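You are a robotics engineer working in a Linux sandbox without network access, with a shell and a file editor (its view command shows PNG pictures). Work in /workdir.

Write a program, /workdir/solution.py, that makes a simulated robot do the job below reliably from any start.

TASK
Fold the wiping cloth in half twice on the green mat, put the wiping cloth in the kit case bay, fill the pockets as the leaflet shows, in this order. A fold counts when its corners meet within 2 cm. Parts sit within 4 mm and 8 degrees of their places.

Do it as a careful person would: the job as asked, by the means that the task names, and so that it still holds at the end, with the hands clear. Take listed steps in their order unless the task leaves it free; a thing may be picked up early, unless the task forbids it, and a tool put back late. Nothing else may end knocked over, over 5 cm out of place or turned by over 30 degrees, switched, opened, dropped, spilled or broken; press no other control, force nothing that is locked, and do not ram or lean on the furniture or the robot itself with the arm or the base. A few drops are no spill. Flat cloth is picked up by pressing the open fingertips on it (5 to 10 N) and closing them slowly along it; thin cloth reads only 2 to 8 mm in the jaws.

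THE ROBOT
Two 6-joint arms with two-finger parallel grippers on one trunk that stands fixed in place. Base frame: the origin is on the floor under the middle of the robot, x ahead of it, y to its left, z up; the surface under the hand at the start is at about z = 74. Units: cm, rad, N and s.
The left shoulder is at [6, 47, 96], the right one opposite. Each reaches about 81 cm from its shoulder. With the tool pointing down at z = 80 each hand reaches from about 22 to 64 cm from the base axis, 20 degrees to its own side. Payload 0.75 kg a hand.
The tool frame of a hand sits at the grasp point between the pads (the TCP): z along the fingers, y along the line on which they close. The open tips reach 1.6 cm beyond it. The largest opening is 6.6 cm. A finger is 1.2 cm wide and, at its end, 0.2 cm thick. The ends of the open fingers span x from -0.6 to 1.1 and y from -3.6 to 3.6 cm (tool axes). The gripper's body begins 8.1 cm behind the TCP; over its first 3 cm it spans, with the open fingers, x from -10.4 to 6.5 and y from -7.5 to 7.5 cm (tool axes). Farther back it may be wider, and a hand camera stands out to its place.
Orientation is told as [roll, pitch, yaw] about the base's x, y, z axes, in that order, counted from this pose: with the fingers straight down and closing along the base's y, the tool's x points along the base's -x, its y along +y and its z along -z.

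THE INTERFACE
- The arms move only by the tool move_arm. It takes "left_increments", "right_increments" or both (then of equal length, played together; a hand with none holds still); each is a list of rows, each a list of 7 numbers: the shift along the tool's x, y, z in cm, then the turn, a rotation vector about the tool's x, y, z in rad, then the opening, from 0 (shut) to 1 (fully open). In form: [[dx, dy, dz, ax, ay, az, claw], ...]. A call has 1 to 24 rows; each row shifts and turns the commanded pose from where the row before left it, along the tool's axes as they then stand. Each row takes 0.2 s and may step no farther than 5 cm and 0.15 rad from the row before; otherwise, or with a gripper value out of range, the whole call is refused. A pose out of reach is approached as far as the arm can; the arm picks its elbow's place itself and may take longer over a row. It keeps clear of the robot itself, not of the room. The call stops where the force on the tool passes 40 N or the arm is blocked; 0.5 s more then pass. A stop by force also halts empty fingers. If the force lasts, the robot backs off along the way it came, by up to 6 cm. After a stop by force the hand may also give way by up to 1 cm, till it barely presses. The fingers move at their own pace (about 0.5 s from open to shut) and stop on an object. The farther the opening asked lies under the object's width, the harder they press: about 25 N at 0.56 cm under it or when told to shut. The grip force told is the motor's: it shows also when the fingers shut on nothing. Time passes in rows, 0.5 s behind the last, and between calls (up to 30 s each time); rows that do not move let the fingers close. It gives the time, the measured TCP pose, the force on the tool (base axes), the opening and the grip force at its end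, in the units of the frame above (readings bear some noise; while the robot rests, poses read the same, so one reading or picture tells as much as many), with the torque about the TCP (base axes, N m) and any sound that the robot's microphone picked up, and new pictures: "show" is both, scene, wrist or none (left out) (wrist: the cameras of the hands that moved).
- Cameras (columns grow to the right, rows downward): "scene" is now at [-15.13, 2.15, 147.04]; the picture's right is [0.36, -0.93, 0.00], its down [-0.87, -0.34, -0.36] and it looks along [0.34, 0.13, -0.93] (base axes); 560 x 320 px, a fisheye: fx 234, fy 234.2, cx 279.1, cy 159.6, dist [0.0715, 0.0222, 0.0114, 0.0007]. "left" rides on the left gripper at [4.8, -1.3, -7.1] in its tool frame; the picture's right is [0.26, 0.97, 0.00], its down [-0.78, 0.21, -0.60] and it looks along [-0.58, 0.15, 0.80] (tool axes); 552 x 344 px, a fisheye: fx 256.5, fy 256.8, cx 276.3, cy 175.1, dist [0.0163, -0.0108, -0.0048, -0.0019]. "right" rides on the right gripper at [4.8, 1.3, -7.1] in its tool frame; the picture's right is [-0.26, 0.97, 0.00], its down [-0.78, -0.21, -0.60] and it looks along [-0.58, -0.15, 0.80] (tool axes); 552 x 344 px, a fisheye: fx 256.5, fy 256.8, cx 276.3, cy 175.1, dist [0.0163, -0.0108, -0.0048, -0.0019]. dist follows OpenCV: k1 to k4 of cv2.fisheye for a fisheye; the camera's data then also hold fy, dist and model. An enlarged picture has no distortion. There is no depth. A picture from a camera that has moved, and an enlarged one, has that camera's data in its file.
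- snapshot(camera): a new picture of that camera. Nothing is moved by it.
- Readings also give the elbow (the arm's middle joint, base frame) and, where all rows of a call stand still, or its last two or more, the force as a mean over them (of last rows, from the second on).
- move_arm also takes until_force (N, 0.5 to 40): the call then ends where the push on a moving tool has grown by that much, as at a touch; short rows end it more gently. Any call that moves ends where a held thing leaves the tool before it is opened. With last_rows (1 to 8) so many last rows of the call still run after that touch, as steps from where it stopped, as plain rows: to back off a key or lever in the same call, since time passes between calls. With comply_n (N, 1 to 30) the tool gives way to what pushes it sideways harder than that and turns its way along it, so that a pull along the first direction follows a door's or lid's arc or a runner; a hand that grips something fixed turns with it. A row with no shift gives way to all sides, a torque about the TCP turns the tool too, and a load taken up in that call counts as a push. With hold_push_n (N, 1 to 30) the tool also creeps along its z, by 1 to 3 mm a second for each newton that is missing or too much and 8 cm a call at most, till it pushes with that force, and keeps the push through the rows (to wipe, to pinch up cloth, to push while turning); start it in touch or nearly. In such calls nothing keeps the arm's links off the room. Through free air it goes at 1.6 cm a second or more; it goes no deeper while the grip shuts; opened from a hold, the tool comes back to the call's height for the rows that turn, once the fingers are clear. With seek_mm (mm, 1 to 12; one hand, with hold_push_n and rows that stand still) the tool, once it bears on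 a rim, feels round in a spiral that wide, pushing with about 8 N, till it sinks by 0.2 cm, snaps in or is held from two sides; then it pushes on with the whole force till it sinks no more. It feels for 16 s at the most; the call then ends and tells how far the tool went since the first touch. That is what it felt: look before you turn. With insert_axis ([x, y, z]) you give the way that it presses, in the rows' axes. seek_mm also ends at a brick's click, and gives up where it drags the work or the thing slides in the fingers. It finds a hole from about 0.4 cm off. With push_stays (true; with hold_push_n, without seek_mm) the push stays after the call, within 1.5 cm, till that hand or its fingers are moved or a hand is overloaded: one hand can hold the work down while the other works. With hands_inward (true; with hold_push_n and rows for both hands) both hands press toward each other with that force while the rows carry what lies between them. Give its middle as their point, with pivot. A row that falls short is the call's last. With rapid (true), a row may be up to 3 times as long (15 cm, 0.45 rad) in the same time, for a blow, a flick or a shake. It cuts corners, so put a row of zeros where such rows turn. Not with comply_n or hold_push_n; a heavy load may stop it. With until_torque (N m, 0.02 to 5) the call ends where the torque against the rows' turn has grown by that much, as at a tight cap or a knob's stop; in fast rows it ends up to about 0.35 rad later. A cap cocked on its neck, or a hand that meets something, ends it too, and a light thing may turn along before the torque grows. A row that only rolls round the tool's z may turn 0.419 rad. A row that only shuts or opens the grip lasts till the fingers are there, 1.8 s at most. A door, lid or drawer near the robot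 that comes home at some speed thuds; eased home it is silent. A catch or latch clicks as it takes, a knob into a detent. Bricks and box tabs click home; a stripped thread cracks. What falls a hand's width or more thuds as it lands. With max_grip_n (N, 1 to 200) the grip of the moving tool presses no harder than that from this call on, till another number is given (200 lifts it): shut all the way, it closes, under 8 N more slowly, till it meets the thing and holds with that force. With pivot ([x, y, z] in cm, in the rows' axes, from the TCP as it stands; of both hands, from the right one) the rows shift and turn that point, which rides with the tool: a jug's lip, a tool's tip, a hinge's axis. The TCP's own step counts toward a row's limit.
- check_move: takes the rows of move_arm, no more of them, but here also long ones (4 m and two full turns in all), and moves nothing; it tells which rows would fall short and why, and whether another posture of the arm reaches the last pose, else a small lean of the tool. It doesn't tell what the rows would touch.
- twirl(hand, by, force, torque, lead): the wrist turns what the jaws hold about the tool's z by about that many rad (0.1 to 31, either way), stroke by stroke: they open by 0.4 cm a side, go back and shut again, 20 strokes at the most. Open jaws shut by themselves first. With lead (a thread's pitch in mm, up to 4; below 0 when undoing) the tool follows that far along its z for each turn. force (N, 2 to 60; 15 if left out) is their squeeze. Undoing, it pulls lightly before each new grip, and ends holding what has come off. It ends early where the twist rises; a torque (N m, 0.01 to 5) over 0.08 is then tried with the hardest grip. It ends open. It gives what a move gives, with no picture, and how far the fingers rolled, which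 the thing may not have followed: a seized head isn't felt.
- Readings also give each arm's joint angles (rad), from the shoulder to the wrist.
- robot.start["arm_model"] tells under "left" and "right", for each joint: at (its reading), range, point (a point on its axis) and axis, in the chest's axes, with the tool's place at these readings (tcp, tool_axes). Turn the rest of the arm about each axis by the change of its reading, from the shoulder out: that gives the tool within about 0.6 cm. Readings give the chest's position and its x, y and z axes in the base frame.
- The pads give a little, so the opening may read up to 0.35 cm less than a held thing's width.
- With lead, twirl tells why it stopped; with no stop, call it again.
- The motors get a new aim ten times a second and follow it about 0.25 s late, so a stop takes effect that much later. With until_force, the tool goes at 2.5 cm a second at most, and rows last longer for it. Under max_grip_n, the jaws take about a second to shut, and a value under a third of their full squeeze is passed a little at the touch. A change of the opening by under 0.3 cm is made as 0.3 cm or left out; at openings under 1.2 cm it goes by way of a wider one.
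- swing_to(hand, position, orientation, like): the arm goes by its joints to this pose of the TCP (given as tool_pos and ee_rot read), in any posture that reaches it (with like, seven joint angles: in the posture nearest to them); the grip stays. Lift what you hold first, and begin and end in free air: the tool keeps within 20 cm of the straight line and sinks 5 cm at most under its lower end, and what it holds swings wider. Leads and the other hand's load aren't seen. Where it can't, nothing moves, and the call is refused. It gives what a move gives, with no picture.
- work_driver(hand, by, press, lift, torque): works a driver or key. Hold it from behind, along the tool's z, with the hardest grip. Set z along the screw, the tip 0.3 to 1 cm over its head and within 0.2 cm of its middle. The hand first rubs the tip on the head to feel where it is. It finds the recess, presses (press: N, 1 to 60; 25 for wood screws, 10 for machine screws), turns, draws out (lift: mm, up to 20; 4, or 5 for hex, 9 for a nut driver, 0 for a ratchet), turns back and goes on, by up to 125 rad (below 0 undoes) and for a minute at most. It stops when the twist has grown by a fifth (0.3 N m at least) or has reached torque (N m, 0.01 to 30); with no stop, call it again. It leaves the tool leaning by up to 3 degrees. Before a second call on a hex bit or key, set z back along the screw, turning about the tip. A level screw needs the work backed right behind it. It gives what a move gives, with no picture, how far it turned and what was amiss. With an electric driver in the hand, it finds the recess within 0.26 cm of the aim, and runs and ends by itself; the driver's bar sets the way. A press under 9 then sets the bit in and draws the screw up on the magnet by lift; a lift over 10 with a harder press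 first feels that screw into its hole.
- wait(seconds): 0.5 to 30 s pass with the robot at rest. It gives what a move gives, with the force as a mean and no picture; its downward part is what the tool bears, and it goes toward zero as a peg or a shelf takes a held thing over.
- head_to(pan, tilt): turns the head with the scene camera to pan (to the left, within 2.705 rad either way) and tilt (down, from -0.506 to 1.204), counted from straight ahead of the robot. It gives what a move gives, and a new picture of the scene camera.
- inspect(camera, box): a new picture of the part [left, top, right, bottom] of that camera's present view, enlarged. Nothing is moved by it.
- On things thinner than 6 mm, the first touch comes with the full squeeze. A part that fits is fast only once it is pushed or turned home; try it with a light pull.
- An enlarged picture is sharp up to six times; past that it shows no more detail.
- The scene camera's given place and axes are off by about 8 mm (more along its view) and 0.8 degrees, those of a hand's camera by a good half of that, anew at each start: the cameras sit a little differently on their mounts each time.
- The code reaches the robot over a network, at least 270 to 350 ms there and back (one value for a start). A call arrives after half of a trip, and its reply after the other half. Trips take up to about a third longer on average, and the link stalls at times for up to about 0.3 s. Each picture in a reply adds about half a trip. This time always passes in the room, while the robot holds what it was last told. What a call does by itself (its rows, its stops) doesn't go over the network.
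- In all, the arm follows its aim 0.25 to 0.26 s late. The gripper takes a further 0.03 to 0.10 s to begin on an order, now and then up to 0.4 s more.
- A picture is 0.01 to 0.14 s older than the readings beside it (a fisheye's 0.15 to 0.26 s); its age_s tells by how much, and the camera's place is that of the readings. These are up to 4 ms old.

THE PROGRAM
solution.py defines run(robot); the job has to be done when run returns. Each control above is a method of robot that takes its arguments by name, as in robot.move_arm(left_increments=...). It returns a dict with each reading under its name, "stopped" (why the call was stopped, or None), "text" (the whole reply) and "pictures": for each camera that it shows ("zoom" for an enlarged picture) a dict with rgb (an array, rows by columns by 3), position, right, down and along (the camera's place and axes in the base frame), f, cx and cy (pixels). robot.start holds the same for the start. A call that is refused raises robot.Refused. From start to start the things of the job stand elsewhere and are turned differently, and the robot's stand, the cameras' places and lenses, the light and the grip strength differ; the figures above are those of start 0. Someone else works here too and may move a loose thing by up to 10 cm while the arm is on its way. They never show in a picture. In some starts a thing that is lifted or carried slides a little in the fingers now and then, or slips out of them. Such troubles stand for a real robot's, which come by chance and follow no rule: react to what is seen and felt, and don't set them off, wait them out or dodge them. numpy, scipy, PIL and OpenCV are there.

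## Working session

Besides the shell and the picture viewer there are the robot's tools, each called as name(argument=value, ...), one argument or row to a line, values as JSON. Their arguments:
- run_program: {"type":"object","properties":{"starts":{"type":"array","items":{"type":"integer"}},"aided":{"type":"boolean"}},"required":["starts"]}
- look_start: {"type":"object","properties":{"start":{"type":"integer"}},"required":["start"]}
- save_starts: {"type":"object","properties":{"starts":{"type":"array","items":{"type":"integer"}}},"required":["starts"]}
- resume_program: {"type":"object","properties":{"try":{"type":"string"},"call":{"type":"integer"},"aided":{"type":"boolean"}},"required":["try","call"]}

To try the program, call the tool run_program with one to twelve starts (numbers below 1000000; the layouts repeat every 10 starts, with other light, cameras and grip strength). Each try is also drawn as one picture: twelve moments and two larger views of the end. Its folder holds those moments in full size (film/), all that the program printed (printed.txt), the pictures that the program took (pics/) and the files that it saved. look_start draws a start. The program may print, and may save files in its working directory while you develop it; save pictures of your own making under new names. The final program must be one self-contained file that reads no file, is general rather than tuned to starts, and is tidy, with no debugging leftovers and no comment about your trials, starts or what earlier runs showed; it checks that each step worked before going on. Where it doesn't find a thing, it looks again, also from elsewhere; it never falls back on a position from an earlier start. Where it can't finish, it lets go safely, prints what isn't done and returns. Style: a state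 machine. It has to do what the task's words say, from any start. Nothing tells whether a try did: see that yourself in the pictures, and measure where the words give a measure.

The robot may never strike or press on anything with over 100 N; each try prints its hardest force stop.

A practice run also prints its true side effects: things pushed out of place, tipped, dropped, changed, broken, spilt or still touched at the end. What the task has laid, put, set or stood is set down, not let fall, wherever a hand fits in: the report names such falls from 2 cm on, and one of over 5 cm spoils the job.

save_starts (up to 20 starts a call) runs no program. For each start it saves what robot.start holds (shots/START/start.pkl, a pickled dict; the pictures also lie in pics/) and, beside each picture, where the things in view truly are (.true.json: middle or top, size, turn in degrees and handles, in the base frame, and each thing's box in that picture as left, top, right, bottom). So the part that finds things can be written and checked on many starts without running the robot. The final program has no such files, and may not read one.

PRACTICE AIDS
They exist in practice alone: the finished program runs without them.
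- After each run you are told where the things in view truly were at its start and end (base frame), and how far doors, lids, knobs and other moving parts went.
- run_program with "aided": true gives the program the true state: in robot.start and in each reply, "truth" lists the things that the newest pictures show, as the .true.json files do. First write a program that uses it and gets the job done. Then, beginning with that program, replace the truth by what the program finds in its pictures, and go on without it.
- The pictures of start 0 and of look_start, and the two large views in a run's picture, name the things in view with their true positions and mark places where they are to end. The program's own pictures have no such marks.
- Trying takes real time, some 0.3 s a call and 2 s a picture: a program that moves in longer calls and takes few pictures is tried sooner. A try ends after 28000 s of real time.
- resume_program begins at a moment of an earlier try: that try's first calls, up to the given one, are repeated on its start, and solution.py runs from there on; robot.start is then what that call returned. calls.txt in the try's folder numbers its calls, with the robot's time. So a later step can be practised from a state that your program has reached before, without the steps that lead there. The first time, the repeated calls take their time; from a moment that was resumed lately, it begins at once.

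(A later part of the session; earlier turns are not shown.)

```bash
cd /workdir; ls; wc -l src/*.py dev/*.py | tail -80; cat src/10_geom.py src/20_arm.py
```

```text
__pycache__
dev
pics
runs
shots
solution.py
src
start0
view
   138 src/10_geom.py
   213 src/20_arm.py
   144 src/30_mat.py
   378 src/40_cloth.py
   290 src/50_parts.py
   120 src/60_grips.py
   131 src/70_moves.py
    14 dev/a1.py
    20 dev/a2.py
     9 dev/a3.py
    36 dev/a4.py
    12 dev/an6.py
    44 dev/base.py
    35 dev/common.py
    20 dev/dry.py
    26 dev/e1.py
    61 dev/e10.py
    72 dev/e11.py
    34 dev/e12.py
    25 dev/e13.py
    26 dev/e14.py
     5 dev/e15.py
    13 dev/e16.py
    15 dev/e17.py
    17 dev/e18.py
    20 dev/e19.py
    52 dev/e2.py
    17 dev/e20.py
    60 dev/e3.py
    44 dev/e4.py
    38 dev/e5.py
    37 dev/e6.py
    59 dev/e7.py
    71 dev/e8.py
    36 dev/e9.py
     7 dev/f1.py
    13 dev/g1.py
    28 dev/held_t.py
    19 dev/ins.py
    12 dev/ins2.py
    22 dev/ins3.py
    27 dev/k.py
    22 dev/kin.py
    29 dev/kp.py
    40 dev/load.py
    14 dev/mont.py
    16 dev/mouth.py
    16 dev/mouth2.py
    15 dev/off.py
   266 dev/old_cloth_031.py
   230 dev/old_cloth_032.py
   270 dev/old_cloth_033.py
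   276 dev/old_cloth_034.py
   286 dev/old_cloth_035.py
   345 dev/old_cloth_037.py
   371 dev/old_cloth_039.py
   362 dev/old_cloth_041.py
   378 dev/old_cloth_043.py
    23 dev/overview.py
    26 dev/p0.py
    99 dev/p1.py
    11 dev/pic.py
    25 dev/plan_t.py
    52 dev/prim.py
    74 dev/prim2.py
    62 dev/prim3.py
    18 dev/prim4.py
    40 dev/prim5.py
    38 dev/prim6.py
    68 dev/prim7.py
    73 dev/prim8.py
    20 dev/prof.py
     7 dev/res.py
    35 dev/spy.py
     9 dev/st.py
    15 dev/t_cal.py
    17 dev/tip.py
    57 dev/vis0.py
    74 dev/xlib.py
  6239 total
import copy
from collections import namedtuple

import cv2
import numpy as np
from scipy import ndimage
from scipy.optimize import least_squares
from scipy.spatial.transform import Rotation

# Lengths are in cm and angles in rad. The work frame is the base frame with the table top at TABLE.
TABLE = 74.0
MAT_SIDE = 44.0
AHEAD, LEFT, UP = np.eye(3)
STILL = np.zeros(3)
TOOL_DOWN = np.diag([-1.0, 1.0, -1.0])
FULL_GAP = 6.6
TIP = 1.6
SAFE_HEIGHT = TABLE + 12.0
TAKING_ROOM, LEAVING_ROOM = 2.2, 1.2


class Trouble(Exception):
    """A step cannot be done."""


# ---------------------------------------------------------------- geometry

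Pose = namedtuple("Pose", "p R")


def turn(vector):
    return Rotation.from_rotvec(vector).as_matrix()


def turn_of(matrix):
    return Rotation.from_matrix(matrix).as_rotvec()


def ry(angle):
    c, s = np.cos(angle), np.sin(angle)
    return np.array([[c, 0, s], [0, 1, 0], [-s, 0, c]])


def rz(angle):
    c, s = np.cos(angle), np.sin(angle)
    return np.array([[c, -s, 0], [s, c, 0], [0, 0, 1]])


def norm(vector):
    return np.linalg.norm(vector, axis=-1)


def unit(vector):
    return np.asarray(vector, float) / (norm(vector)[..., None] + 1e-12)


def at(point, z):
    """The point at another height."""
    return np.array([point[0], point[1], z], float)


def heading(vector):
    return np.arctan2(vector[1], vector[0])


def toward(angle):
    return np.array([np.cos(angle), np.sin(angle), 0.0])


def left_of(direction):
    return np.cross(UP, direction)


def tilt(direction, angle):
    """The turn that swings a downward tool's fingertips toward this level direction."""
    return turn(np.cross(direction, UP) * angle)


def tipped(tip, R):
    """The pose that has its fingertips at this point."""
    return Pose(tip - R[:, 2] * TIP, R)


def raised(pose, height):
    return Pose(pose.p + UP * height, pose.R)


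def wrap(angle, period=2 * np.pi):
    return (angle + period / 2) % period - period / 2


class View:
    """A picture with its camera, fisheye or pinhole."""

    def __init__(self, picture):
        self.rgb = np.asarray(picture["rgb"], np.float32)
        u, _, v = np.linalg.svd(np.array([picture["right"], picture["down"], picture["along"]], float).T)
        self.told = self.pose = Pose(np.array(picture["position"], float), u @ v)
        self.focal = np.array([picture["f"], picture.get("fy", picture["f"])], float)
        self.centre = np.array([picture["cx"], picture["cy"]], float)
        self.dist = picture.get("dist")

    def placed(self, pose):
        other = copy.copy(self)
        other.pose = pose
        return other

    def stretch(self, angle):
        square, k = angle * angle, self.dist
        return 1 + square * (k[0] + square * (k[1] + square * (k[2] + square * k[3])))

    def project(self, points):
        d = (np.asarray(points, float) - self.pose.p) @ self.pose.R
        if self.dist is None:
            return self.centre + self.focal * d[..., :2] / np.maximum(d[..., 2:], 1e-3)
        radius = np.hypot(d[..., 0], d[..., 1]) + 1e-12
        angle = np.minimum(np.arctan2(radius, d[..., 2]), 1.45)
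        return self.centre + self.focal * d[..., :2] * (angle * self.stretch(angle) / radius)[..., None]

    def ray(self, pixels):
        m = (np.asarray(pixels, float) - self.centre) / self.focal
        if self.dist is None:
            d = np.concatenate([m, np.ones_like(m[..., :1])], -1)
        else:
            angle = bent = norm(m) + 1e-12
            for _ in range(12):
                angle = bent / self.stretch(np.minimum(angle, 1.45))
            d = np.concatenate([m * (np.sin(angle) / bent)[..., None], np.cos(angle)[..., None]], -1)
        return unit(d) @ self.pose.R.T

    def hit(self, pixels, z):
        """Where the rays of these pixels meet the level z."""
        d = self.ray(pixels)
        return self.pose.p + d * (z - self.pose.p[2]) / np.minimum(d[..., 2:], -1e-3)


def sample(image, pixels, outside=0.0):
    return ndimage.map_coordinates(image, [pixels[..., 1], pixels[..., 0]], order=1, cval=outside)


# ---------------------------------------------------------------- arms

class Arm:
    """Kinematics of one arm, and the error between its readings and its true pose."""

    UPPER, FORE, HAND = np.array([6.0, 0.0, 30.0]), 30.0, 19.97
    # Spread of the error: camera shift and turn on its mount, then the six joints' offsets.
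    SPREAD = np.array([0.5] * 3 + [0.008] * 3 + [0.02] * 3 + [0.04] * 3)
    # Joint ranges, with the wrist kept bent away from its singular posture.
    LOW, HIGH = np.array([-3.0, -1.8, 0.05, -2.2, 0.2, -2.9]), np.array([3.0, 1.2, 3.0, 2.2, 2.15, 2.9])

    def __init__(self, name, start):
        self.name = name
        self.side = 1 if name == "left" else -1
        self.shoulder = np.array([6.0, 47.0 * self.side, 96.0])
        self.error = np.zeros(12)
        self.rise = 0.0
        self.update(start)
        self.aim = self.read.R
        self.opening = FULL_GAP if self.gap > FULL_GAP - 0.3 else self.gap
        self.whole = View(start["pictures"][name])
        camera = self.whole.told
        self.mount = Pose(self.read.R.T @ (camera.p - self.read.p), self.read.R.T @ camera.R)

    def update(self, reply):
        value = lambda key: np.array(reply[f"{self.name}_{key}"], float)
        self.read = Pose(value("tool_pos"), Rotation.from_euler("xyz", value("ee_rot")).as_matrix() @ TOOL_DOWN)
        self.gap, self.squeeze = float(value("finger_gap")), float(value("grip_force"))
        self.force, self.torque = value("force"), value("torque")
        self.angles = value("joint angles")

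    def forward(self, q):
        upper = rz(q[0]) @ ry(q[1])
        fore = upper @ ry(q[2])
        tool = fore @ rz(q[3]) @ ry(q[4]) @ rz(q[5])
        return Pose(self.shoulder + upper @ self.UPPER + fore[:, 2] * self.FORE + tool[:, 2] * self.HAND, tool)

    def inverse(self, pose):
        wrist = pose.p - pose.R[:, 2] * self.HAND - self.shoulder
        upper, offset = norm(self.UPPER), np.arctan2(self.UPPER[0], self.UPPER[2])
        bend = np.arccos(np.clip((wrist @ wrist - upper ** 2 - self.FORE ** 2) / (2 * upper * self.FORE), -1, 1))
        lean = np.arctan2(norm(wrist[:2]), wrist[2]) - np.arctan2(self.FORE * np.sin(bend),
                                                                  upper + self.FORE * np.cos(bend))
        m = (rz(heading(wrist)) @ ry(lean + bend)).T @ pose.R
        return np.array([heading(wrist), lean - offset, bend + offset, np.arctan2(m[1, 2], m[0, 2]),
                         np.arccos(np.clip(m[2, 2], -1, 1)), np.arctan2(m[2, 1], -m[2, 0])])

    def true_of(self, read):
        pose = self.forward(self.inverse(read) + self.error[6:])
        return Pose(pose.p + UP * self.rise, pose.R)

    def reading_of(self, pose):
        """The reading that the arm gives when it truly is at this pose."""
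        read = pose
        for _ in range(3):
            true, model = self.true_of(read), self.forward(self.inverse(read))
            read = Pose(pose.p - true.p + model.p, pose.R @ true.R.T @ model.R)
        return read

    @property
    def pose(self):
        return self.true_of(self.read)

    def tool_in(self, view):
        """The true pose of the tool when its camera took this view."""
        R = view.told.R @ self.mount.R.T
        return self.true_of(Pose(view.told.p - R @ self.mount.p, R))

    def camera_at(self, tool):
        return Pose(tool.p + tool.R @ (self.mount.p + self.error[:3]), tool.R @ turn(self.error[3:6]) @ self.mount.R)

    def bearing(self, point):
        return heading(point - self.shoulder)

    @property
    def tip(self):
        pose = self.pose
        return pose.p + pose.R[:, 2] * TIP

    def reaches(self, pose):
        return norm(pose.p - pose.R[:, 2] * self.HAND - self.shoulder) < 59.3 and self.inverse(pose)[1] < 1.17

    def margin(self, pose):
        """How far, in rad, the joints are from their limits at this pose."""
        q = self.inverse(pose)
        return min((q - self.LOW).min(), (self.HIGH - q).min()) if self.reaches(pose) else -1.0

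    def swing(self, goal):
        """Poses that lead to the goal with the joints turning evenly."""
        begin, end = self.inverse(self.pose), self.inverse(goal)
        return [self.forward(q) for q in np.linspace(begin, end, int(abs(end - begin).max() / 0.12) + 2)[1:]]

    def lean_for(self, tips, R, direction, least=0.0):
        """The least lean toward this direction with which the fingertips reach all these points."""
        for lean in np.arange(least, 1.2, 0.02):
            if all(self.reaches(tipped(tip, tilt(direction, lean) @ R)) for tip in tips):
                return lean
        raise Trouble(f"the {self.name} hand cannot reach {np.round(tips[0])}")

    def reaching(self, tip, R):
        """The pose with the fingertips at this point, leaned outward from R as far as the reach needs."""
        out, closing = toward(self.bearing(tip)), unit(at(R[:, 1], 0))
        direction = unit(out - 0.5 * closing * (out @ closing))
        return tipped(tip, tilt(direction, self.lean_for([tip], R, direction)) @ R)

    def upright(self, point, yaw, least=0.0):
        """The pose at this point with the tool turned by yaw and pointing down as nearly as it can."""
        point, R = np.asarray(point, float), rz(yaw) @ TOOL_DOWN
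        out = toward(self.bearing(point))
        return Pose(point, tilt(out, self.lean_for([point - UP * TIP], R, out, least)) @ R)


class Rig:
    """The robot: moves in the work frame and corrected pictures."""

    def __init__(self, robot):
        self.robot = robot
        self.left, self.right = self.arms = [Arm(name, robot.start) for name in ("left", "right")]
        self.scene_error = np.zeros(6)
        self.scene = View(robot.start["pictures"]["scene"])
        self.stopped = None

    def call(self, name, **arguments):
        reply = getattr(self.robot, name)(**arguments)
        if "left_tool_pos" in reply:
            for arm in self.arms:
                arm.update(reply)
        return reply

    def play(self, rows, **options):
        """Runs rows that are given in the base frame as (shift, turn, opening). True if all of them ran."""
        count = max(len(each) for each in rows.values())
        for first in range(0, count, 24):
            increments, aims = {}, {}
            for arm, each in rows.items():
                each = each + [(STILL, STILL, each[-1][2])] * (count - len(each))
                R, out = arm.aim, []
                for shift, spin, opening in each[first:first + 24]:
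                    out.append([float(v) for v in (*(R.T @ shift), *(R.T @ spin), opening / FULL_GAP)])
                    R = turn(spin) @ R
                increments[arm.name + "_increments"], aims[arm] = out, (R, opening)
            reply = self.call("move_arm", **increments, **options)
            short = "out of reach" in reply["text"]
            self.stopped = reply["stopped"] or ("out of reach" if short else None)
            for arm, (R, opening) in aims.items():
                arm.aim, arm.opening = arm.read.R if self.stopped else R, opening
            if self.stopped:
                return False
        return True

    def move(self, paths, step=4.0, still=0, opening=None, **options):
        """Takes each arm through its poses, in step, starting from where it is measured to be."""
        rows = {arm: [] for arm in paths}
        last = {arm: arm.read for arm in paths}
        gaps = {arm: arm.opening if opening is None else opening for arm in paths}
        for index in range(max(len(path) for path in paths.values())):
            legs = {}
            for arm, path in paths.items():
                goal = arm.reading_of(path[min(index, len(path) - 1)])
                legs[arm], last[arm] = (goal.p - last[arm].p, turn_of(goal.R @ last[arm].R.T)), goal
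            count = int(max(max(norm(shift) / step, norm(spin) / 0.14) for shift, spin in legs.values())) + 1
            for arm, (shift, spin) in legs.items():
                rows[arm] += [(shift / count, spin / count, gaps[arm])] * count
        for arm in paths:
            rows[arm] += [(STILL, STILL, gaps[arm])] * still
        return self.play(rows, **options)

    def settle(self, goals, tolerance=0.15, tries=3):
        """Corrects the arms until they rest at their goals."""
        for _ in range(tries):
            off = {arm: [goal] for arm, goal in goals.items()
                   if norm(goal.p - arm.pose.p) > tolerance
                   or norm(turn_of(goal.R @ arm.pose.R.T)) > tolerance / 15}
            if not off or not self.move(off, still=2):
                break

    def follow(self, plans, **options):
        """Plays each arm's (pose, opening) steps as they stand, from wherever it is."""
        rows = {}
        for arm, plan in plans.items():
            reads = [arm.reading_of(pose) for pose, _ in plan]
            rows[arm] = [(b.p - a.p, turn_of(b.R @ a.R.T), opening)
                         for a, b, (_, opening) in zip(reads, reads[1:], plan[1:])]
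        return self.play(rows, **options)

    def grip(self, arms, openings, **options):
        """Steps the fingers through these openings while the arms stand still."""
        return self.play({arm: [(STILL, STILL, gap) for gap in openings] for arm in arms}, **options)

    def corrected(self, view, arm=None):
        if arm:
            return view.placed(arm.camera_at(arm.tool_in(view)))
        p, R = view.told
        return view.placed(Pose(p + R @ self.scene_error[:3], R @ turn(self.scene_error[3:])))

    def snapshot(self, arm=None):
        name = arm.name if arm else "scene"
        return self.corrected(View(self.call("snapshot", camera=name)["pictures"][name]), arm)

    def aim_head(self, pan, tilt):
        self.scene = View(self.call("head_to", pan=pan, tilt=tilt)["pictures"]["scene"])

    def zoom(self, points, arm=None):
        """An enlarged picture of these points, from the scene camera or from an arm's."""
        whole = arm.whole.placed(arm.camera_at(arm.pose)) if arm else self.corrected(self.scene)
        pixels = whole.project(points)
        size = np.array(whole.rgb.shape[1::-1]) - 1
        low = np.clip(pixels.min(0), 0, size - 40)
        high = np.clip(pixels.max(0), low + 40, size)
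        reply = self.call("inspect", camera=arm.name if arm else "scene", box=[int(v) for v in (*low, *high)])
        return self.corrected(View(reply["pictures"]["zoom"]), arm)
```

```bash
cd /workdir; cat src/50_parts.py src/60_grips.py
```

```text
# ---------------------------------------------------------------- the parts and how they look

PALE, BLACK, GREY, GLASS = (190, 190, 185), (40, 40, 36), (102, 103, 103), (145, 168, 184)
GREEN, BLUE, TEAL = (37, 84, 40), (32, 52, 96), (39, 100, 101)
RED, BROWN, ORANGE, YELLOW = (108, 33, 28), (62, 43, 30), (140, 72, 29), (198, 168, 38)


class Part:
    """A stack of round layers (top, radius, rounding of its upper rim, colour), or a box of one layer.

    Its frame has the origin in the middle of its foot and z along its axis."""

    def __init__(self, name, pocket, hold, key, layers, sides=None):
        self.name, self.pocket, self.hold = name, np.array([*pocket, 0]), hold
        self.key, self.layers, self.sides, self.height = key, layers, sides, layers[-1][0]
        if sides:
            self.section, along = polygon_edges(rectangle(STILL, 0, *sides), 12)
            self.normals = np.cross(along, UP)
        else:
            self.section = self.normals = np.array([toward(angle) for angle in np.arange(48) * np.pi / 24])
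        self.radius = layers[0][1] * norm(self.section).max()
        self.pose = None

    def spans(self):
        return zip([0] + [layer[0] for layer in self.layers], self.layers)

    def width(self, direction):
        return np.ptp(self.section @ direction) * self.layers[0][1]

    def hull(self):
        """Points that enclose the part, in its frame."""
        return np.concatenate([self.section[::4] * self.layers[0][1] + UP * z for z in np.linspace(0, self.height, 5)])

    def hides(self, points, eye):
        """Which of these points of its own frame the part hides from the eye."""
        hidden = np.zeros(len(points), bool)
        for low, (top, radius, rounding, _) in self.spans():
            for z in np.linspace(low, top - rounding, 4):
                share = (z - points[:, 2]) / (eye[2] - points[:, 2])
                crossing = points + (eye - points) * share[:, None]
                inside = (crossing @ self.normals.T < radius * (self.section * self.normals).sum(1) - 0.06).all(1)
                hidden |= inside & (share > 1e-3) & (share < 1)
        return hidden

    def outline(self, eye):
        """The edges that show from the eye, as points and tangents in the part's frame."""
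        points, tangents = [], []

        def rim(ring, z, rounding, sign, shown):
            middle = ring - self.normals * rounding + UP * (z - sign * rounding)
            sight = unit(eye - middle)
            outward = unit(self.normals * abs(sight[:, 2:]) + sign * UP * abs((sight * self.normals).sum(1))[:, None])
            points.append((middle + outward * rounding)[shown])
            tangents.append(np.cross(UP, self.normals)[shown])

        for low, (top, radius, rounding, _) in self.spans():
            ring = self.section * radius
            facing = ((eye - ring) * self.normals).sum(1) > 0
            rim(ring, low, 0.0 if low else 0.08, -1, facing == (eye[2] > low))
            if rounding:
                rim(ring, top, rounding, 1, (facing != (eye[2] > top)) | bool(self.sides))
            for k in np.flatnonzero(facing != np.roll(facing, 1)):
                crease = np.linalg.lstsq(self.normals[[k - 1, k]], (ring * self.normals).sum(1)[[k - 1, k]], None)[0]
                heights = np.arange(low + 0.2, top - rounding, 0.35)
                points.append(crease + heights[:, None] * UP)
                tangents.append(np.tile(UP, (len(heights), 1)))
        points, tangents = np.concatenate(points), np.concatenate(tangents)
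        shown = ~self.hides(points, eye)
        return points[shown], tangents[shown]

    def surface(self, eye):
        """Points of the faces that show from the eye, with their colours and the share of the view that they fill."""
        points, colours, weights = [], [], []
        for low, (top, radius, _, colour) in self.spans():
            ring, normals = self.section[::3] * radius, self.normals[::3]
            heights = np.arange(low + 0.3, top, 0.7)
            faces = [(ring + UP * z, normals, 0.7 * norm(ring[1] - ring[0])) for z in heights]
            if top == self.height:
                faces += [(ring * share + UP * top, UP, share * norm(ring[1]) * 0.4 * norm(ring[1] - ring[0]))
                          for share in (0.4, 0.8)]
            for face, normal, area in faces:
                points.append(face)
                colours.append(np.tile(colour, (len(face), 1)))
                weights.append(area * np.clip((unit(eye - face) * normal).sum(1) - 0.25, 0, 1)
                               * (0.4 if colour is PALE else 1))
        points, colours, weights = map(np.concatenate, (points, colours, weights))
        shown = (weights > 0) & ~self.hides(points, eye)
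        return points[shown], colours[shown], weights[shown] / weights[shown].sum()


def kit_parts():
    """The parts in the order of the leaflet, with their pockets in the case's frame and the fingertips' height."""
    return [
        Part("air duster can", (-9.17, 12.6), 4.8, GREEN,
             [(3.32, 2.0, 0, GREEN), (7.1, 2.03, 0, GREEN), (7.7, 2.0, 0.25, GREEN), (9.6, 1.68, 0.15, PALE)]),
        Part("swab tube", (-2.96, 12.6), 4.8, BLUE,
             [(2.95, 1.2, 0, BLUE), (6.37, 1.23, 0, BLUE), (6.87, 1.2, 0, BLUE), (8.4, 1.24, 0.2, PALE)]),
        Part("solvent bottle", (3.06, 12.6), 4.0, RED,
             [(2.75, 1.7, 0, PALE), (5.85, 1.73, 0, RED), (6.4, 1.7, 0.25, PALE), (8.4, 0.9, 0.12, RED)]),
        Part("grease stick", (9.07, 12.6), 4.2, YELLOW,
             [(2.4, 1.35, 0, BROWN), (5.17, 1.38, 0, BROWN), (5.55, 1.35, 0, BROWN), (7.4, 1.39, 0.2, YELLOW)]),
        Part("wipes box", (-9.17, 7.18), 3.6, TEAL, [(5.8, 1.0, 0.08, TEAL)], (4.4, 2.8)),
        Part("ferrule cleaner", (-2.96, 7.18), 3.8, ORANGE, [(6.0, 1.0, 0.3, ORANGE), (8.0, 0.6, 0.12, GREY)]),
        Part("eye loupe", (3.06, 7.18), 3.1, BLACK, [(4.8, 1.45, 0.3, BLACK), (5.1, 1.15, 0.08, GLASS)]),
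        Part("dust cap pot", (9.07, 7.18), 3.1, RED,
             [(1.7, 1.75, 0, RED), (3.7, 1.78, 0, RED), (3.97, 1.75, 0, RED), (5.0, 1.79, 0.2, PALE)])]


def tone(rgb):
    """Two hues and a brightness, scaled by how much light and shade change them."""
    logs = np.log(np.asarray(rgb, np.float32) + 14)
    return np.stack([(logs[..., 0] - logs[..., 1]) / 0.28, (logs[..., 2] - logs[..., 1]) / 0.32,
                     logs.max(-1) / 0.55], -1)


def likeness(tones, colour):
    return np.exp(-((tones - tone(colour)) ** 2).sum(-1) / 2)


def placed(points, pose):
    return pose.p + points @ pose.R.T


def seen_from(pose, point):
    return (point - pose.p) @ pose.R


def relative(frame, pose):
    return Pose(seen_from(frame, pose.p), frame.R.T @ pose.R)


def composed(frame, pose):
    return Pose(placed(pose.p, frame), frame.R @ pose.R)


def shifts_within(reach, step, axes=(AHEAD, LEFT)):
    steps = np.arange(-round(reach / step), round(reach / step) + 1) * step
    return np.stack(np.meshgrid(*[steps] * len(axes)), -1).reshape(-1, len(axes)) @ np.array(axes)


class Matcher:
    """Compares a picture with the looks of things at supposed poses."""

    def __init__(self, view, point, blur):
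        self.view = view
        self.scale = norm(view.project(point + view.pose.R[:, 0] * 0.1) - view.project(point)) * 10
        self.roots = np.sqrt(cv2.GaussianBlur(view.rgb, (0, 0), 0.7))
        self.tones = tone(cv2.GaussianBlur(view.rgb, (0, 0), 1.0))
        sigma = max(1.0, blur * self.scale)
        soft = cv2.GaussianBlur(self.roots, (0, 0), sigma)
        self.slopes = np.stack(np.gradient(soft, axis=(1, 0)), -1) * sigma * 2.5

    def pick(self, image, points):
        pixels = np.rint(self.view.project(points)).astype(int)
        inside = ((pixels >= 0) & (pixels < image.shape[1::-1])).all(-1)
        pixels[~inside] = 0
        return image[pixels[..., 1], pixels[..., 0]], inside

    def normals(self, points, tangents):
        return unit(self.view.project(points + 0.02 * tangents) - self.view.project(points))[:, ::-1] * [1, -1]

    def edge_scores(self, points, tangents, shifts):
        """How well these edges show, from 0 to 1, under each shift."""
        normals = self.normals(points, tangents)
        slopes, inside = self.pick(self.slopes, points + shifts[:, None])
        across = norm((slopes * normals[:, None]).sum(-1))
        along = norm((slopes * (normals[:, ::-1] * [1, -1])[:, None]).sum(-1))
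        rise = np.maximum(across - 1.5 * along, 0)
        return np.where(inside, rise / (rise + 1.0), 0.3).mean(1)

    def search(self, part, poses, shifts):
        """The best score, from 0 to 1, and pose among these poses, each under all the shifts."""
        best = (0.0, poses[0])
        for pose in poses:
            eye = seen_from(pose, self.view.pose.p)
            points, colours, weights = part.surface(eye)
            tones, inside = self.pick(self.tones, placed(points, pose) + shifts[:, None])
            colour = np.where(inside, likeness(tones, colours), 0.3) @ weights
            likely = np.flatnonzero(colour >= 0.6 * colour.max())
            points, tangents = part.outline(eye)
            scores = np.sqrt(colour[likely] * self.edge_scores(placed(points, pose), tangents @ pose.R.T, shifts[likely]))
            if scores.max() > best[0]:
                best = (scores.max(), Pose(pose.p + shifts[likely[scores.argmax()]], pose.R))
        return best

    def trace(self, points, tangents, reach):
        """The nearest clear edge across each model edge: its pixel, its normal and a weight that is 0 for none."""
        pixels, normals = self.view.project(points), self.normals(points, tangents)
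        span = max(2.0, reach * self.scale)
        offsets = np.arange(-span - 3, span + 3.1, 0.5)
        grid = (pixels[:, None] + normals[:, None] * offsets[:, None]).astype(np.float32)
        strips = cv2.remap(self.roots, grid[..., 0], grid[..., 1], cv2.INTER_LINEAR, borderMode=cv2.BORDER_REPLICATE)
        rise = norm(ndimage.gaussian_filter1d(strips, 2, axis=1, order=1)) * 7
        peaks = (rise == ndimage.maximum_filter1d(rise, 5, axis=1)) & (abs(offsets) <= span)
        best = np.argmax(peaks * np.sqrt(rise) * np.exp(-(offsets / span) ** 2), 1)
        before, peak, after = (rise[np.arange(len(points)), best + k] for k in (-1, 0, 1))
        offset = offsets[best] + 0.25 * (before - after) / np.minimum(before - 2 * peak + after, -1e-9)
        inside = ((pixels > 3) & (pixels < np.array(self.roots.shape[1::-1]) - 4)).all(1)
        return pixels + normals * offset[:, None], normals, np.clip(peak - 0.3, 0, 1) * inside * (best > 0)

    def refine(self, outline, pose, freedoms, reaches=(0.25, 0.12, 0.06)):
        """Fits a pose to the picture's edges. Returns it with the share of the outline that agrees.

        outline(pose) gives points and tangents in the thing's frame. A freedom is a shift and a turn, as large as
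        may be expected."""
        freedoms = np.array(freedoms, float)
        moved = lambda x: Pose(pose.p + x @ freedoms[:, :3], turn(x @ freedoms[:, 3:]) @ pose.R)
        unknowns = np.zeros(len(freedoms))
        for reach in reaches:
            now = moved(unknowns)
            points, tangents = outline(now)
            edges, normals, weights = self.trace(placed(points, now), tangents @ now.R.T, reach)
            misses = lambda x: ((self.view.project(placed(points, moved(x))) - edges) * normals).sum(1)
            slack = max(0.6, reach * self.scale / 4)
            soften = lambda miss: weights * np.sign(miss) * np.sqrt(np.log1p((miss / slack) ** 2))
            unknowns = least_squares(lambda x: np.r_[soften(misses(x)), x], unknowns, max_nfev=10).x
        return moved(unknowns), np.mean((weights > 0.1) & (abs(misses(unknowns)) < 2 * slack))

    def fit(self, part, pose, freedoms):
        return self.refine(lambda now: part.outline(seen_from(now, self.view.pose.p)), pose, freedoms)


def sliding(shift, spin, rise=0.0):
    """The freedoms of a thing that stands on a level face."""
    return np.diag([shift, shift, rise, 0, 0, spin])[[0, 1, 2, 5]]


def standing(part, point):
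    """The poses to try for a part that stands at this point."""
    return [Pose(at(point, TABLE), rz(yaw)) for yaw in np.arange(0, np.pi, np.pi / 14 if part.sides else np.pi)]


def spot_part(matcher, part, grid):
    """The best few places for a part, from the patches of its key colour within this level grid."""
    low, (top, *_) = [span for span in part.spans() if span[1][3] is part.key][0]
    tones, inside = matcher.pick(matcher.tones, grid + UP * (low + top) / 2)
    step = norm(grid[1, 0] - grid[0, 0])
    alike = likeness(tones, part.key) * inside
    patches = ndimage.gaussian_filter(alike, 0.8 / step) - ndimage.gaussian_filter(alike, 3.0 / step)
    peaks = np.argwhere((patches == ndimage.maximum_filter(patches, int(3 / step))) & (patches > 0.08))
    found = [matcher.search(part, standing(part, grid[i, j]), shifts_within(3, 0.3))
             for i, j in sorted(peaks, key=lambda peak: -patches[tuple(peak)])[:8]]
    return sorted(found, key=lambda each: -each[0])


# ---------------------------------------------------------------- the case

class Case:
    """The kit case. Its frame has the origin under its middle and y toward the foam."""

    WIDTH, LENGTH, RIM, WALL, FOAM, FOAM_EDGE, DEPTH, PLAY = 25.6, 32.4, 4.0, 0.5, 3.6, 4.1, 2.4, 0.1

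    def __init__(self, parts):
        self.empty = list(parts)
        self.pose = None

    def mouth(self, part):
        """The middle of the part's pocket at the top of the foam."""
        return placed(part.pocket + UP * self.FOAM, self.pose)

    def corners(self, z):
        return placed(rectangle(UP * z, 0, self.WIDTH, self.LENGTH), self.pose)

    def outline(self):
        """The mouths of the empty pockets and the foam's edge, as points and tangents in the case's frame."""
        points = [part.pocket + part.section * part.layers[0][1] + part.normals * self.PLAY for part in self.empty]
        tangents = [np.cross(UP, part.normals) for part in self.empty]
        points.append(np.linspace([-11, self.FOAM_EDGE, 0], [11, self.FOAM_EDGE, 0], 40))
        tangents.append(np.tile(AHEAD, (40, 1)))
        return np.concatenate(points) + UP * self.FOAM, np.concatenate(tangents)

    def spot(self, view, centre):
        """The rough pose at which the blue rim runs round the foam and the bay."""
        step = 0.5
        grid = level_grid(at(centre, TABLE + self.RIM), 0, 80, 80, step)
        blue = sample(cv2.GaussianBlur(blue_mask(view).astype(np.float32), (0, 0), 2), view.project(grid))
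        window = level_grid(STILL, 0, 46, 46, step)
        best = (-np.inf, None)
        for yaw in np.arange(0, 2 * np.pi, 0.04):
            x, y, _ = np.moveaxis(window @ rz(yaw), -1, 0)
            outside = np.maximum(abs(x) - self.WIDTH / 2, abs(y) - self.LENGTH / 2)
            pattern = np.select([abs(outside + 0.3) < 0.5, (outside < -1) & (y > self.FOAM_EDGE + 0.5), outside < -1,
                                 (outside > 0.7) & (outside < 2.2)], [1.0, -0.3, 0.05, -0.15])
            scores = cv2.matchTemplate(blue, pattern.astype(np.float32), cv2.TM_CCORR)
            if scores.max() > best[0]:
                i, j = np.array(np.unravel_index(scores.argmax(), scores.shape)) + len(window) // 2
                best = (scores.max(), Pose(at(grid[i, j], TABLE), rz(yaw)))
        return best[1]


# ---------------------------------------------------------------- planning grips

class Block:
    """A convex obstacle, bounded by planes that are given as outward normals and points on them."""

    def __init__(self, normals, points):
        self.normals = unit(normals)
        self.offsets = (self.normals * points).sum(1)

    def distance(self, points):
        return (points @ self.normals.T - self.offsets).max(-1).min()


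def part_block(part):
    normals = np.r_[part.normals[::4], [UP, -UP]] @ part.pose.R.T
    return Block(normals, placed(np.r_[part.section[::4] * part.layers[0][1], [UP * part.height, STILL]], part.pose))


def case_block(case):
    corners = case.corners(case.RIM)
    return Block(np.r_[np.cross(np.roll(corners, -1, 0) - corners, UP), [UP]], np.r_[corners, corners[:1]])


def room_blocks(case):
    """The wall on the left, the robot's stand, and the cards that stand behind the mat and the case."""
    card = [-1.0, 0.0, 0.36]
    corners = case.corners(0)
    return [Block([-LEFT], [[0, 73, 0]]), Block([AHEAD, UP], [[18, 0, 83]]),
            Block([card, LEFT, -LEFT], [[63, 12, TABLE]] * 2 + [[0, corners[:, 1].max() + 12, 0]]),
            Block([card, LEFT], [[max(61, corners[:, 0].max()), 12, TABLE]])]


def box_points(low, high):
    axes = [np.linspace(a, b, int((b - a) / 2) + 2) for a, b in zip(low, high)]
    return np.stack(np.meshgrid(*axes), -1).reshape(-1, 3)


def hand_points(arm, gap):
    """Points that fill the fingers, the crossbar, the camera, its mount and the wrist, in the tool's frame."""
    fingers = [(x * min(0.6 + 0.4 * back, 3.4), side * (gap / 2 + y * min(0.25 + 0.4 * back, 2.6)), TIP - back)
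               for back in range(10) for x in (-1, -0.4, 0.4, 1) for y in (0, 1) for side in (-1, 1)]
    return np.concatenate([fingers, box_points((-2.2, -7.5, -10), (2.2, 7.5, -7.6)),
                           box_points((3, -1.3, -10.5), (6.5, 1.3, -7.1)) - LEFT * arm.side * 1.3,
                           box_points((-10.4, -2.6, -15), (-3, 2.6, -9.5)), box_points((-3.5, -3, -21), (4, 3, -11))])


def clearance(points, pose, blocks):
    points = placed(points, pose)
    return min(block.distance(points) for block in blocks)


def between(begin, end, count=8):
    spin = turn_of(end.R @ begin.R.T)
    return [Pose(begin.p + (end.p - begin.p) * t, turn(spin * t) @ begin.R) for t in np.linspace(0, 1, count)]


def grip_on(part, yaw, lean):
    """The tool's pose in the part's frame, with the fingers closing square to its axis."""
    R = tilt(toward(yaw), lean) @ rz(yaw) @ TOOL_DOWN
    return Pose(UP * (part.hold + 1.0) - R[:, 2] * (TIP - 1.0), R)


def backed(pose, height=SAFE_HEIGHT):
    """The pose drawn back along the fingers until their tips are at this height."""
    return Pose(pose.p + pose.R[:, 2] * ((height - pose.p[2]) / pose.R[2, 2] - TIP), pose.R)


def grip_options(arm, part, pose, yaws, lean, spare, blocks):
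    """The (cost, yaw, tool pose) of each usable grip on the part at this pose, the best first."""
    options = []
    for yaw in yaws:
        tool = composed(pose, grip_on(part, yaw, lean))
        if tool.R[2, 2] > -0.55 or abs(tool.R[2, 1]) > 0.1:
            continue
        margin = min(arm.margin(each) for each in (tool, raised(tool, 11), backed(tool)))
        if margin < 0.02:
            continue
        points = hand_points(arm, min(part.width(toward(yaw + np.pi / 2)) + spare, FULL_GAP))
        room = min(clearance(points, each, blocks) for each in between(tool, backed(tool), 4) + [raised(tool, 4)])
        if room > 0.4 and placed(points, tool)[:, 2].min() > TABLE + 0.1:
            wrist = arm.inverse(tool)[3:]
            options.append((2 / min(room, 3) + 0.05 / min(margin, 0.25) + 0.15 * norm(wrist[::2]), yaw, tool))
    return sorted(options, key=lambda option: option[0])


def carrying_path(arm, part, grip, begin, end, blocks):
    """The lowest clear way for a held part from one tool pose to another, or None."""
    points = np.r_[hand_points(arm, 2 * part.radius), seen_from(grip, part.hull())]
    for lift in range(4, 16):
        path = between(raised(begin, lift), raised(end, max(3, lift + begin.p[2] - end.p[2])), 12)
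        angles = np.array([arm.inverse(pose) for pose in path])
        if min(arm.margin(pose) for pose in path) < 0 or abs(np.diff(angles, axis=0)).max() > 0.7:
            return None
        rooms = [clearance(points, pose, blocks) for pose in path]
        if min(rooms[1:-1]) > min(2.5, rooms[0], rooms[-1]) and min(rooms) > 1.5:
            return path
    return None


Transfer = namedtuple("Transfer", "grip end path")


def plan_transfer(arm, part, target, blocks, rim=()):
    """A grip that suits the part both where it is and at the target, with the way between; or None."""
    plans = []
    for lean in (0.0, 0.1, 0.2, 0.3, 0.4, 0.5, 0.6, 0.7, 0.78, 0.86, 0.94):
        for yaws in ([(0, np.pi), (np.pi / 2, -np.pi / 2)] if part.sides else [np.arange(24) * np.pi / 12]):
            takes = grip_options(arm, part, part.pose, yaws, lean, TAKING_ROOM, [*blocks, *rim])
            puts = grip_options(arm, part, target, yaws, lean, LEAVING_ROOM, blocks) if takes else []
            plans += [(take[0] + put[0] + 2 * lean, grip_on(part, take[1], lean), take[2], put[2])
                      for take in takes[:6] for put in puts[:6]]
        if plans and min(plan[0] for plan in plans) < 2 * lean + 2:
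            break
    for _, grip, begin, end in sorted(plans, key=lambda plan: plan[0])[:40]:
        path = carrying_path(arm, part, grip, begin, end, [*blocks, *rim])
        if path:
            return Transfer(grip, end, path)
    return None
```

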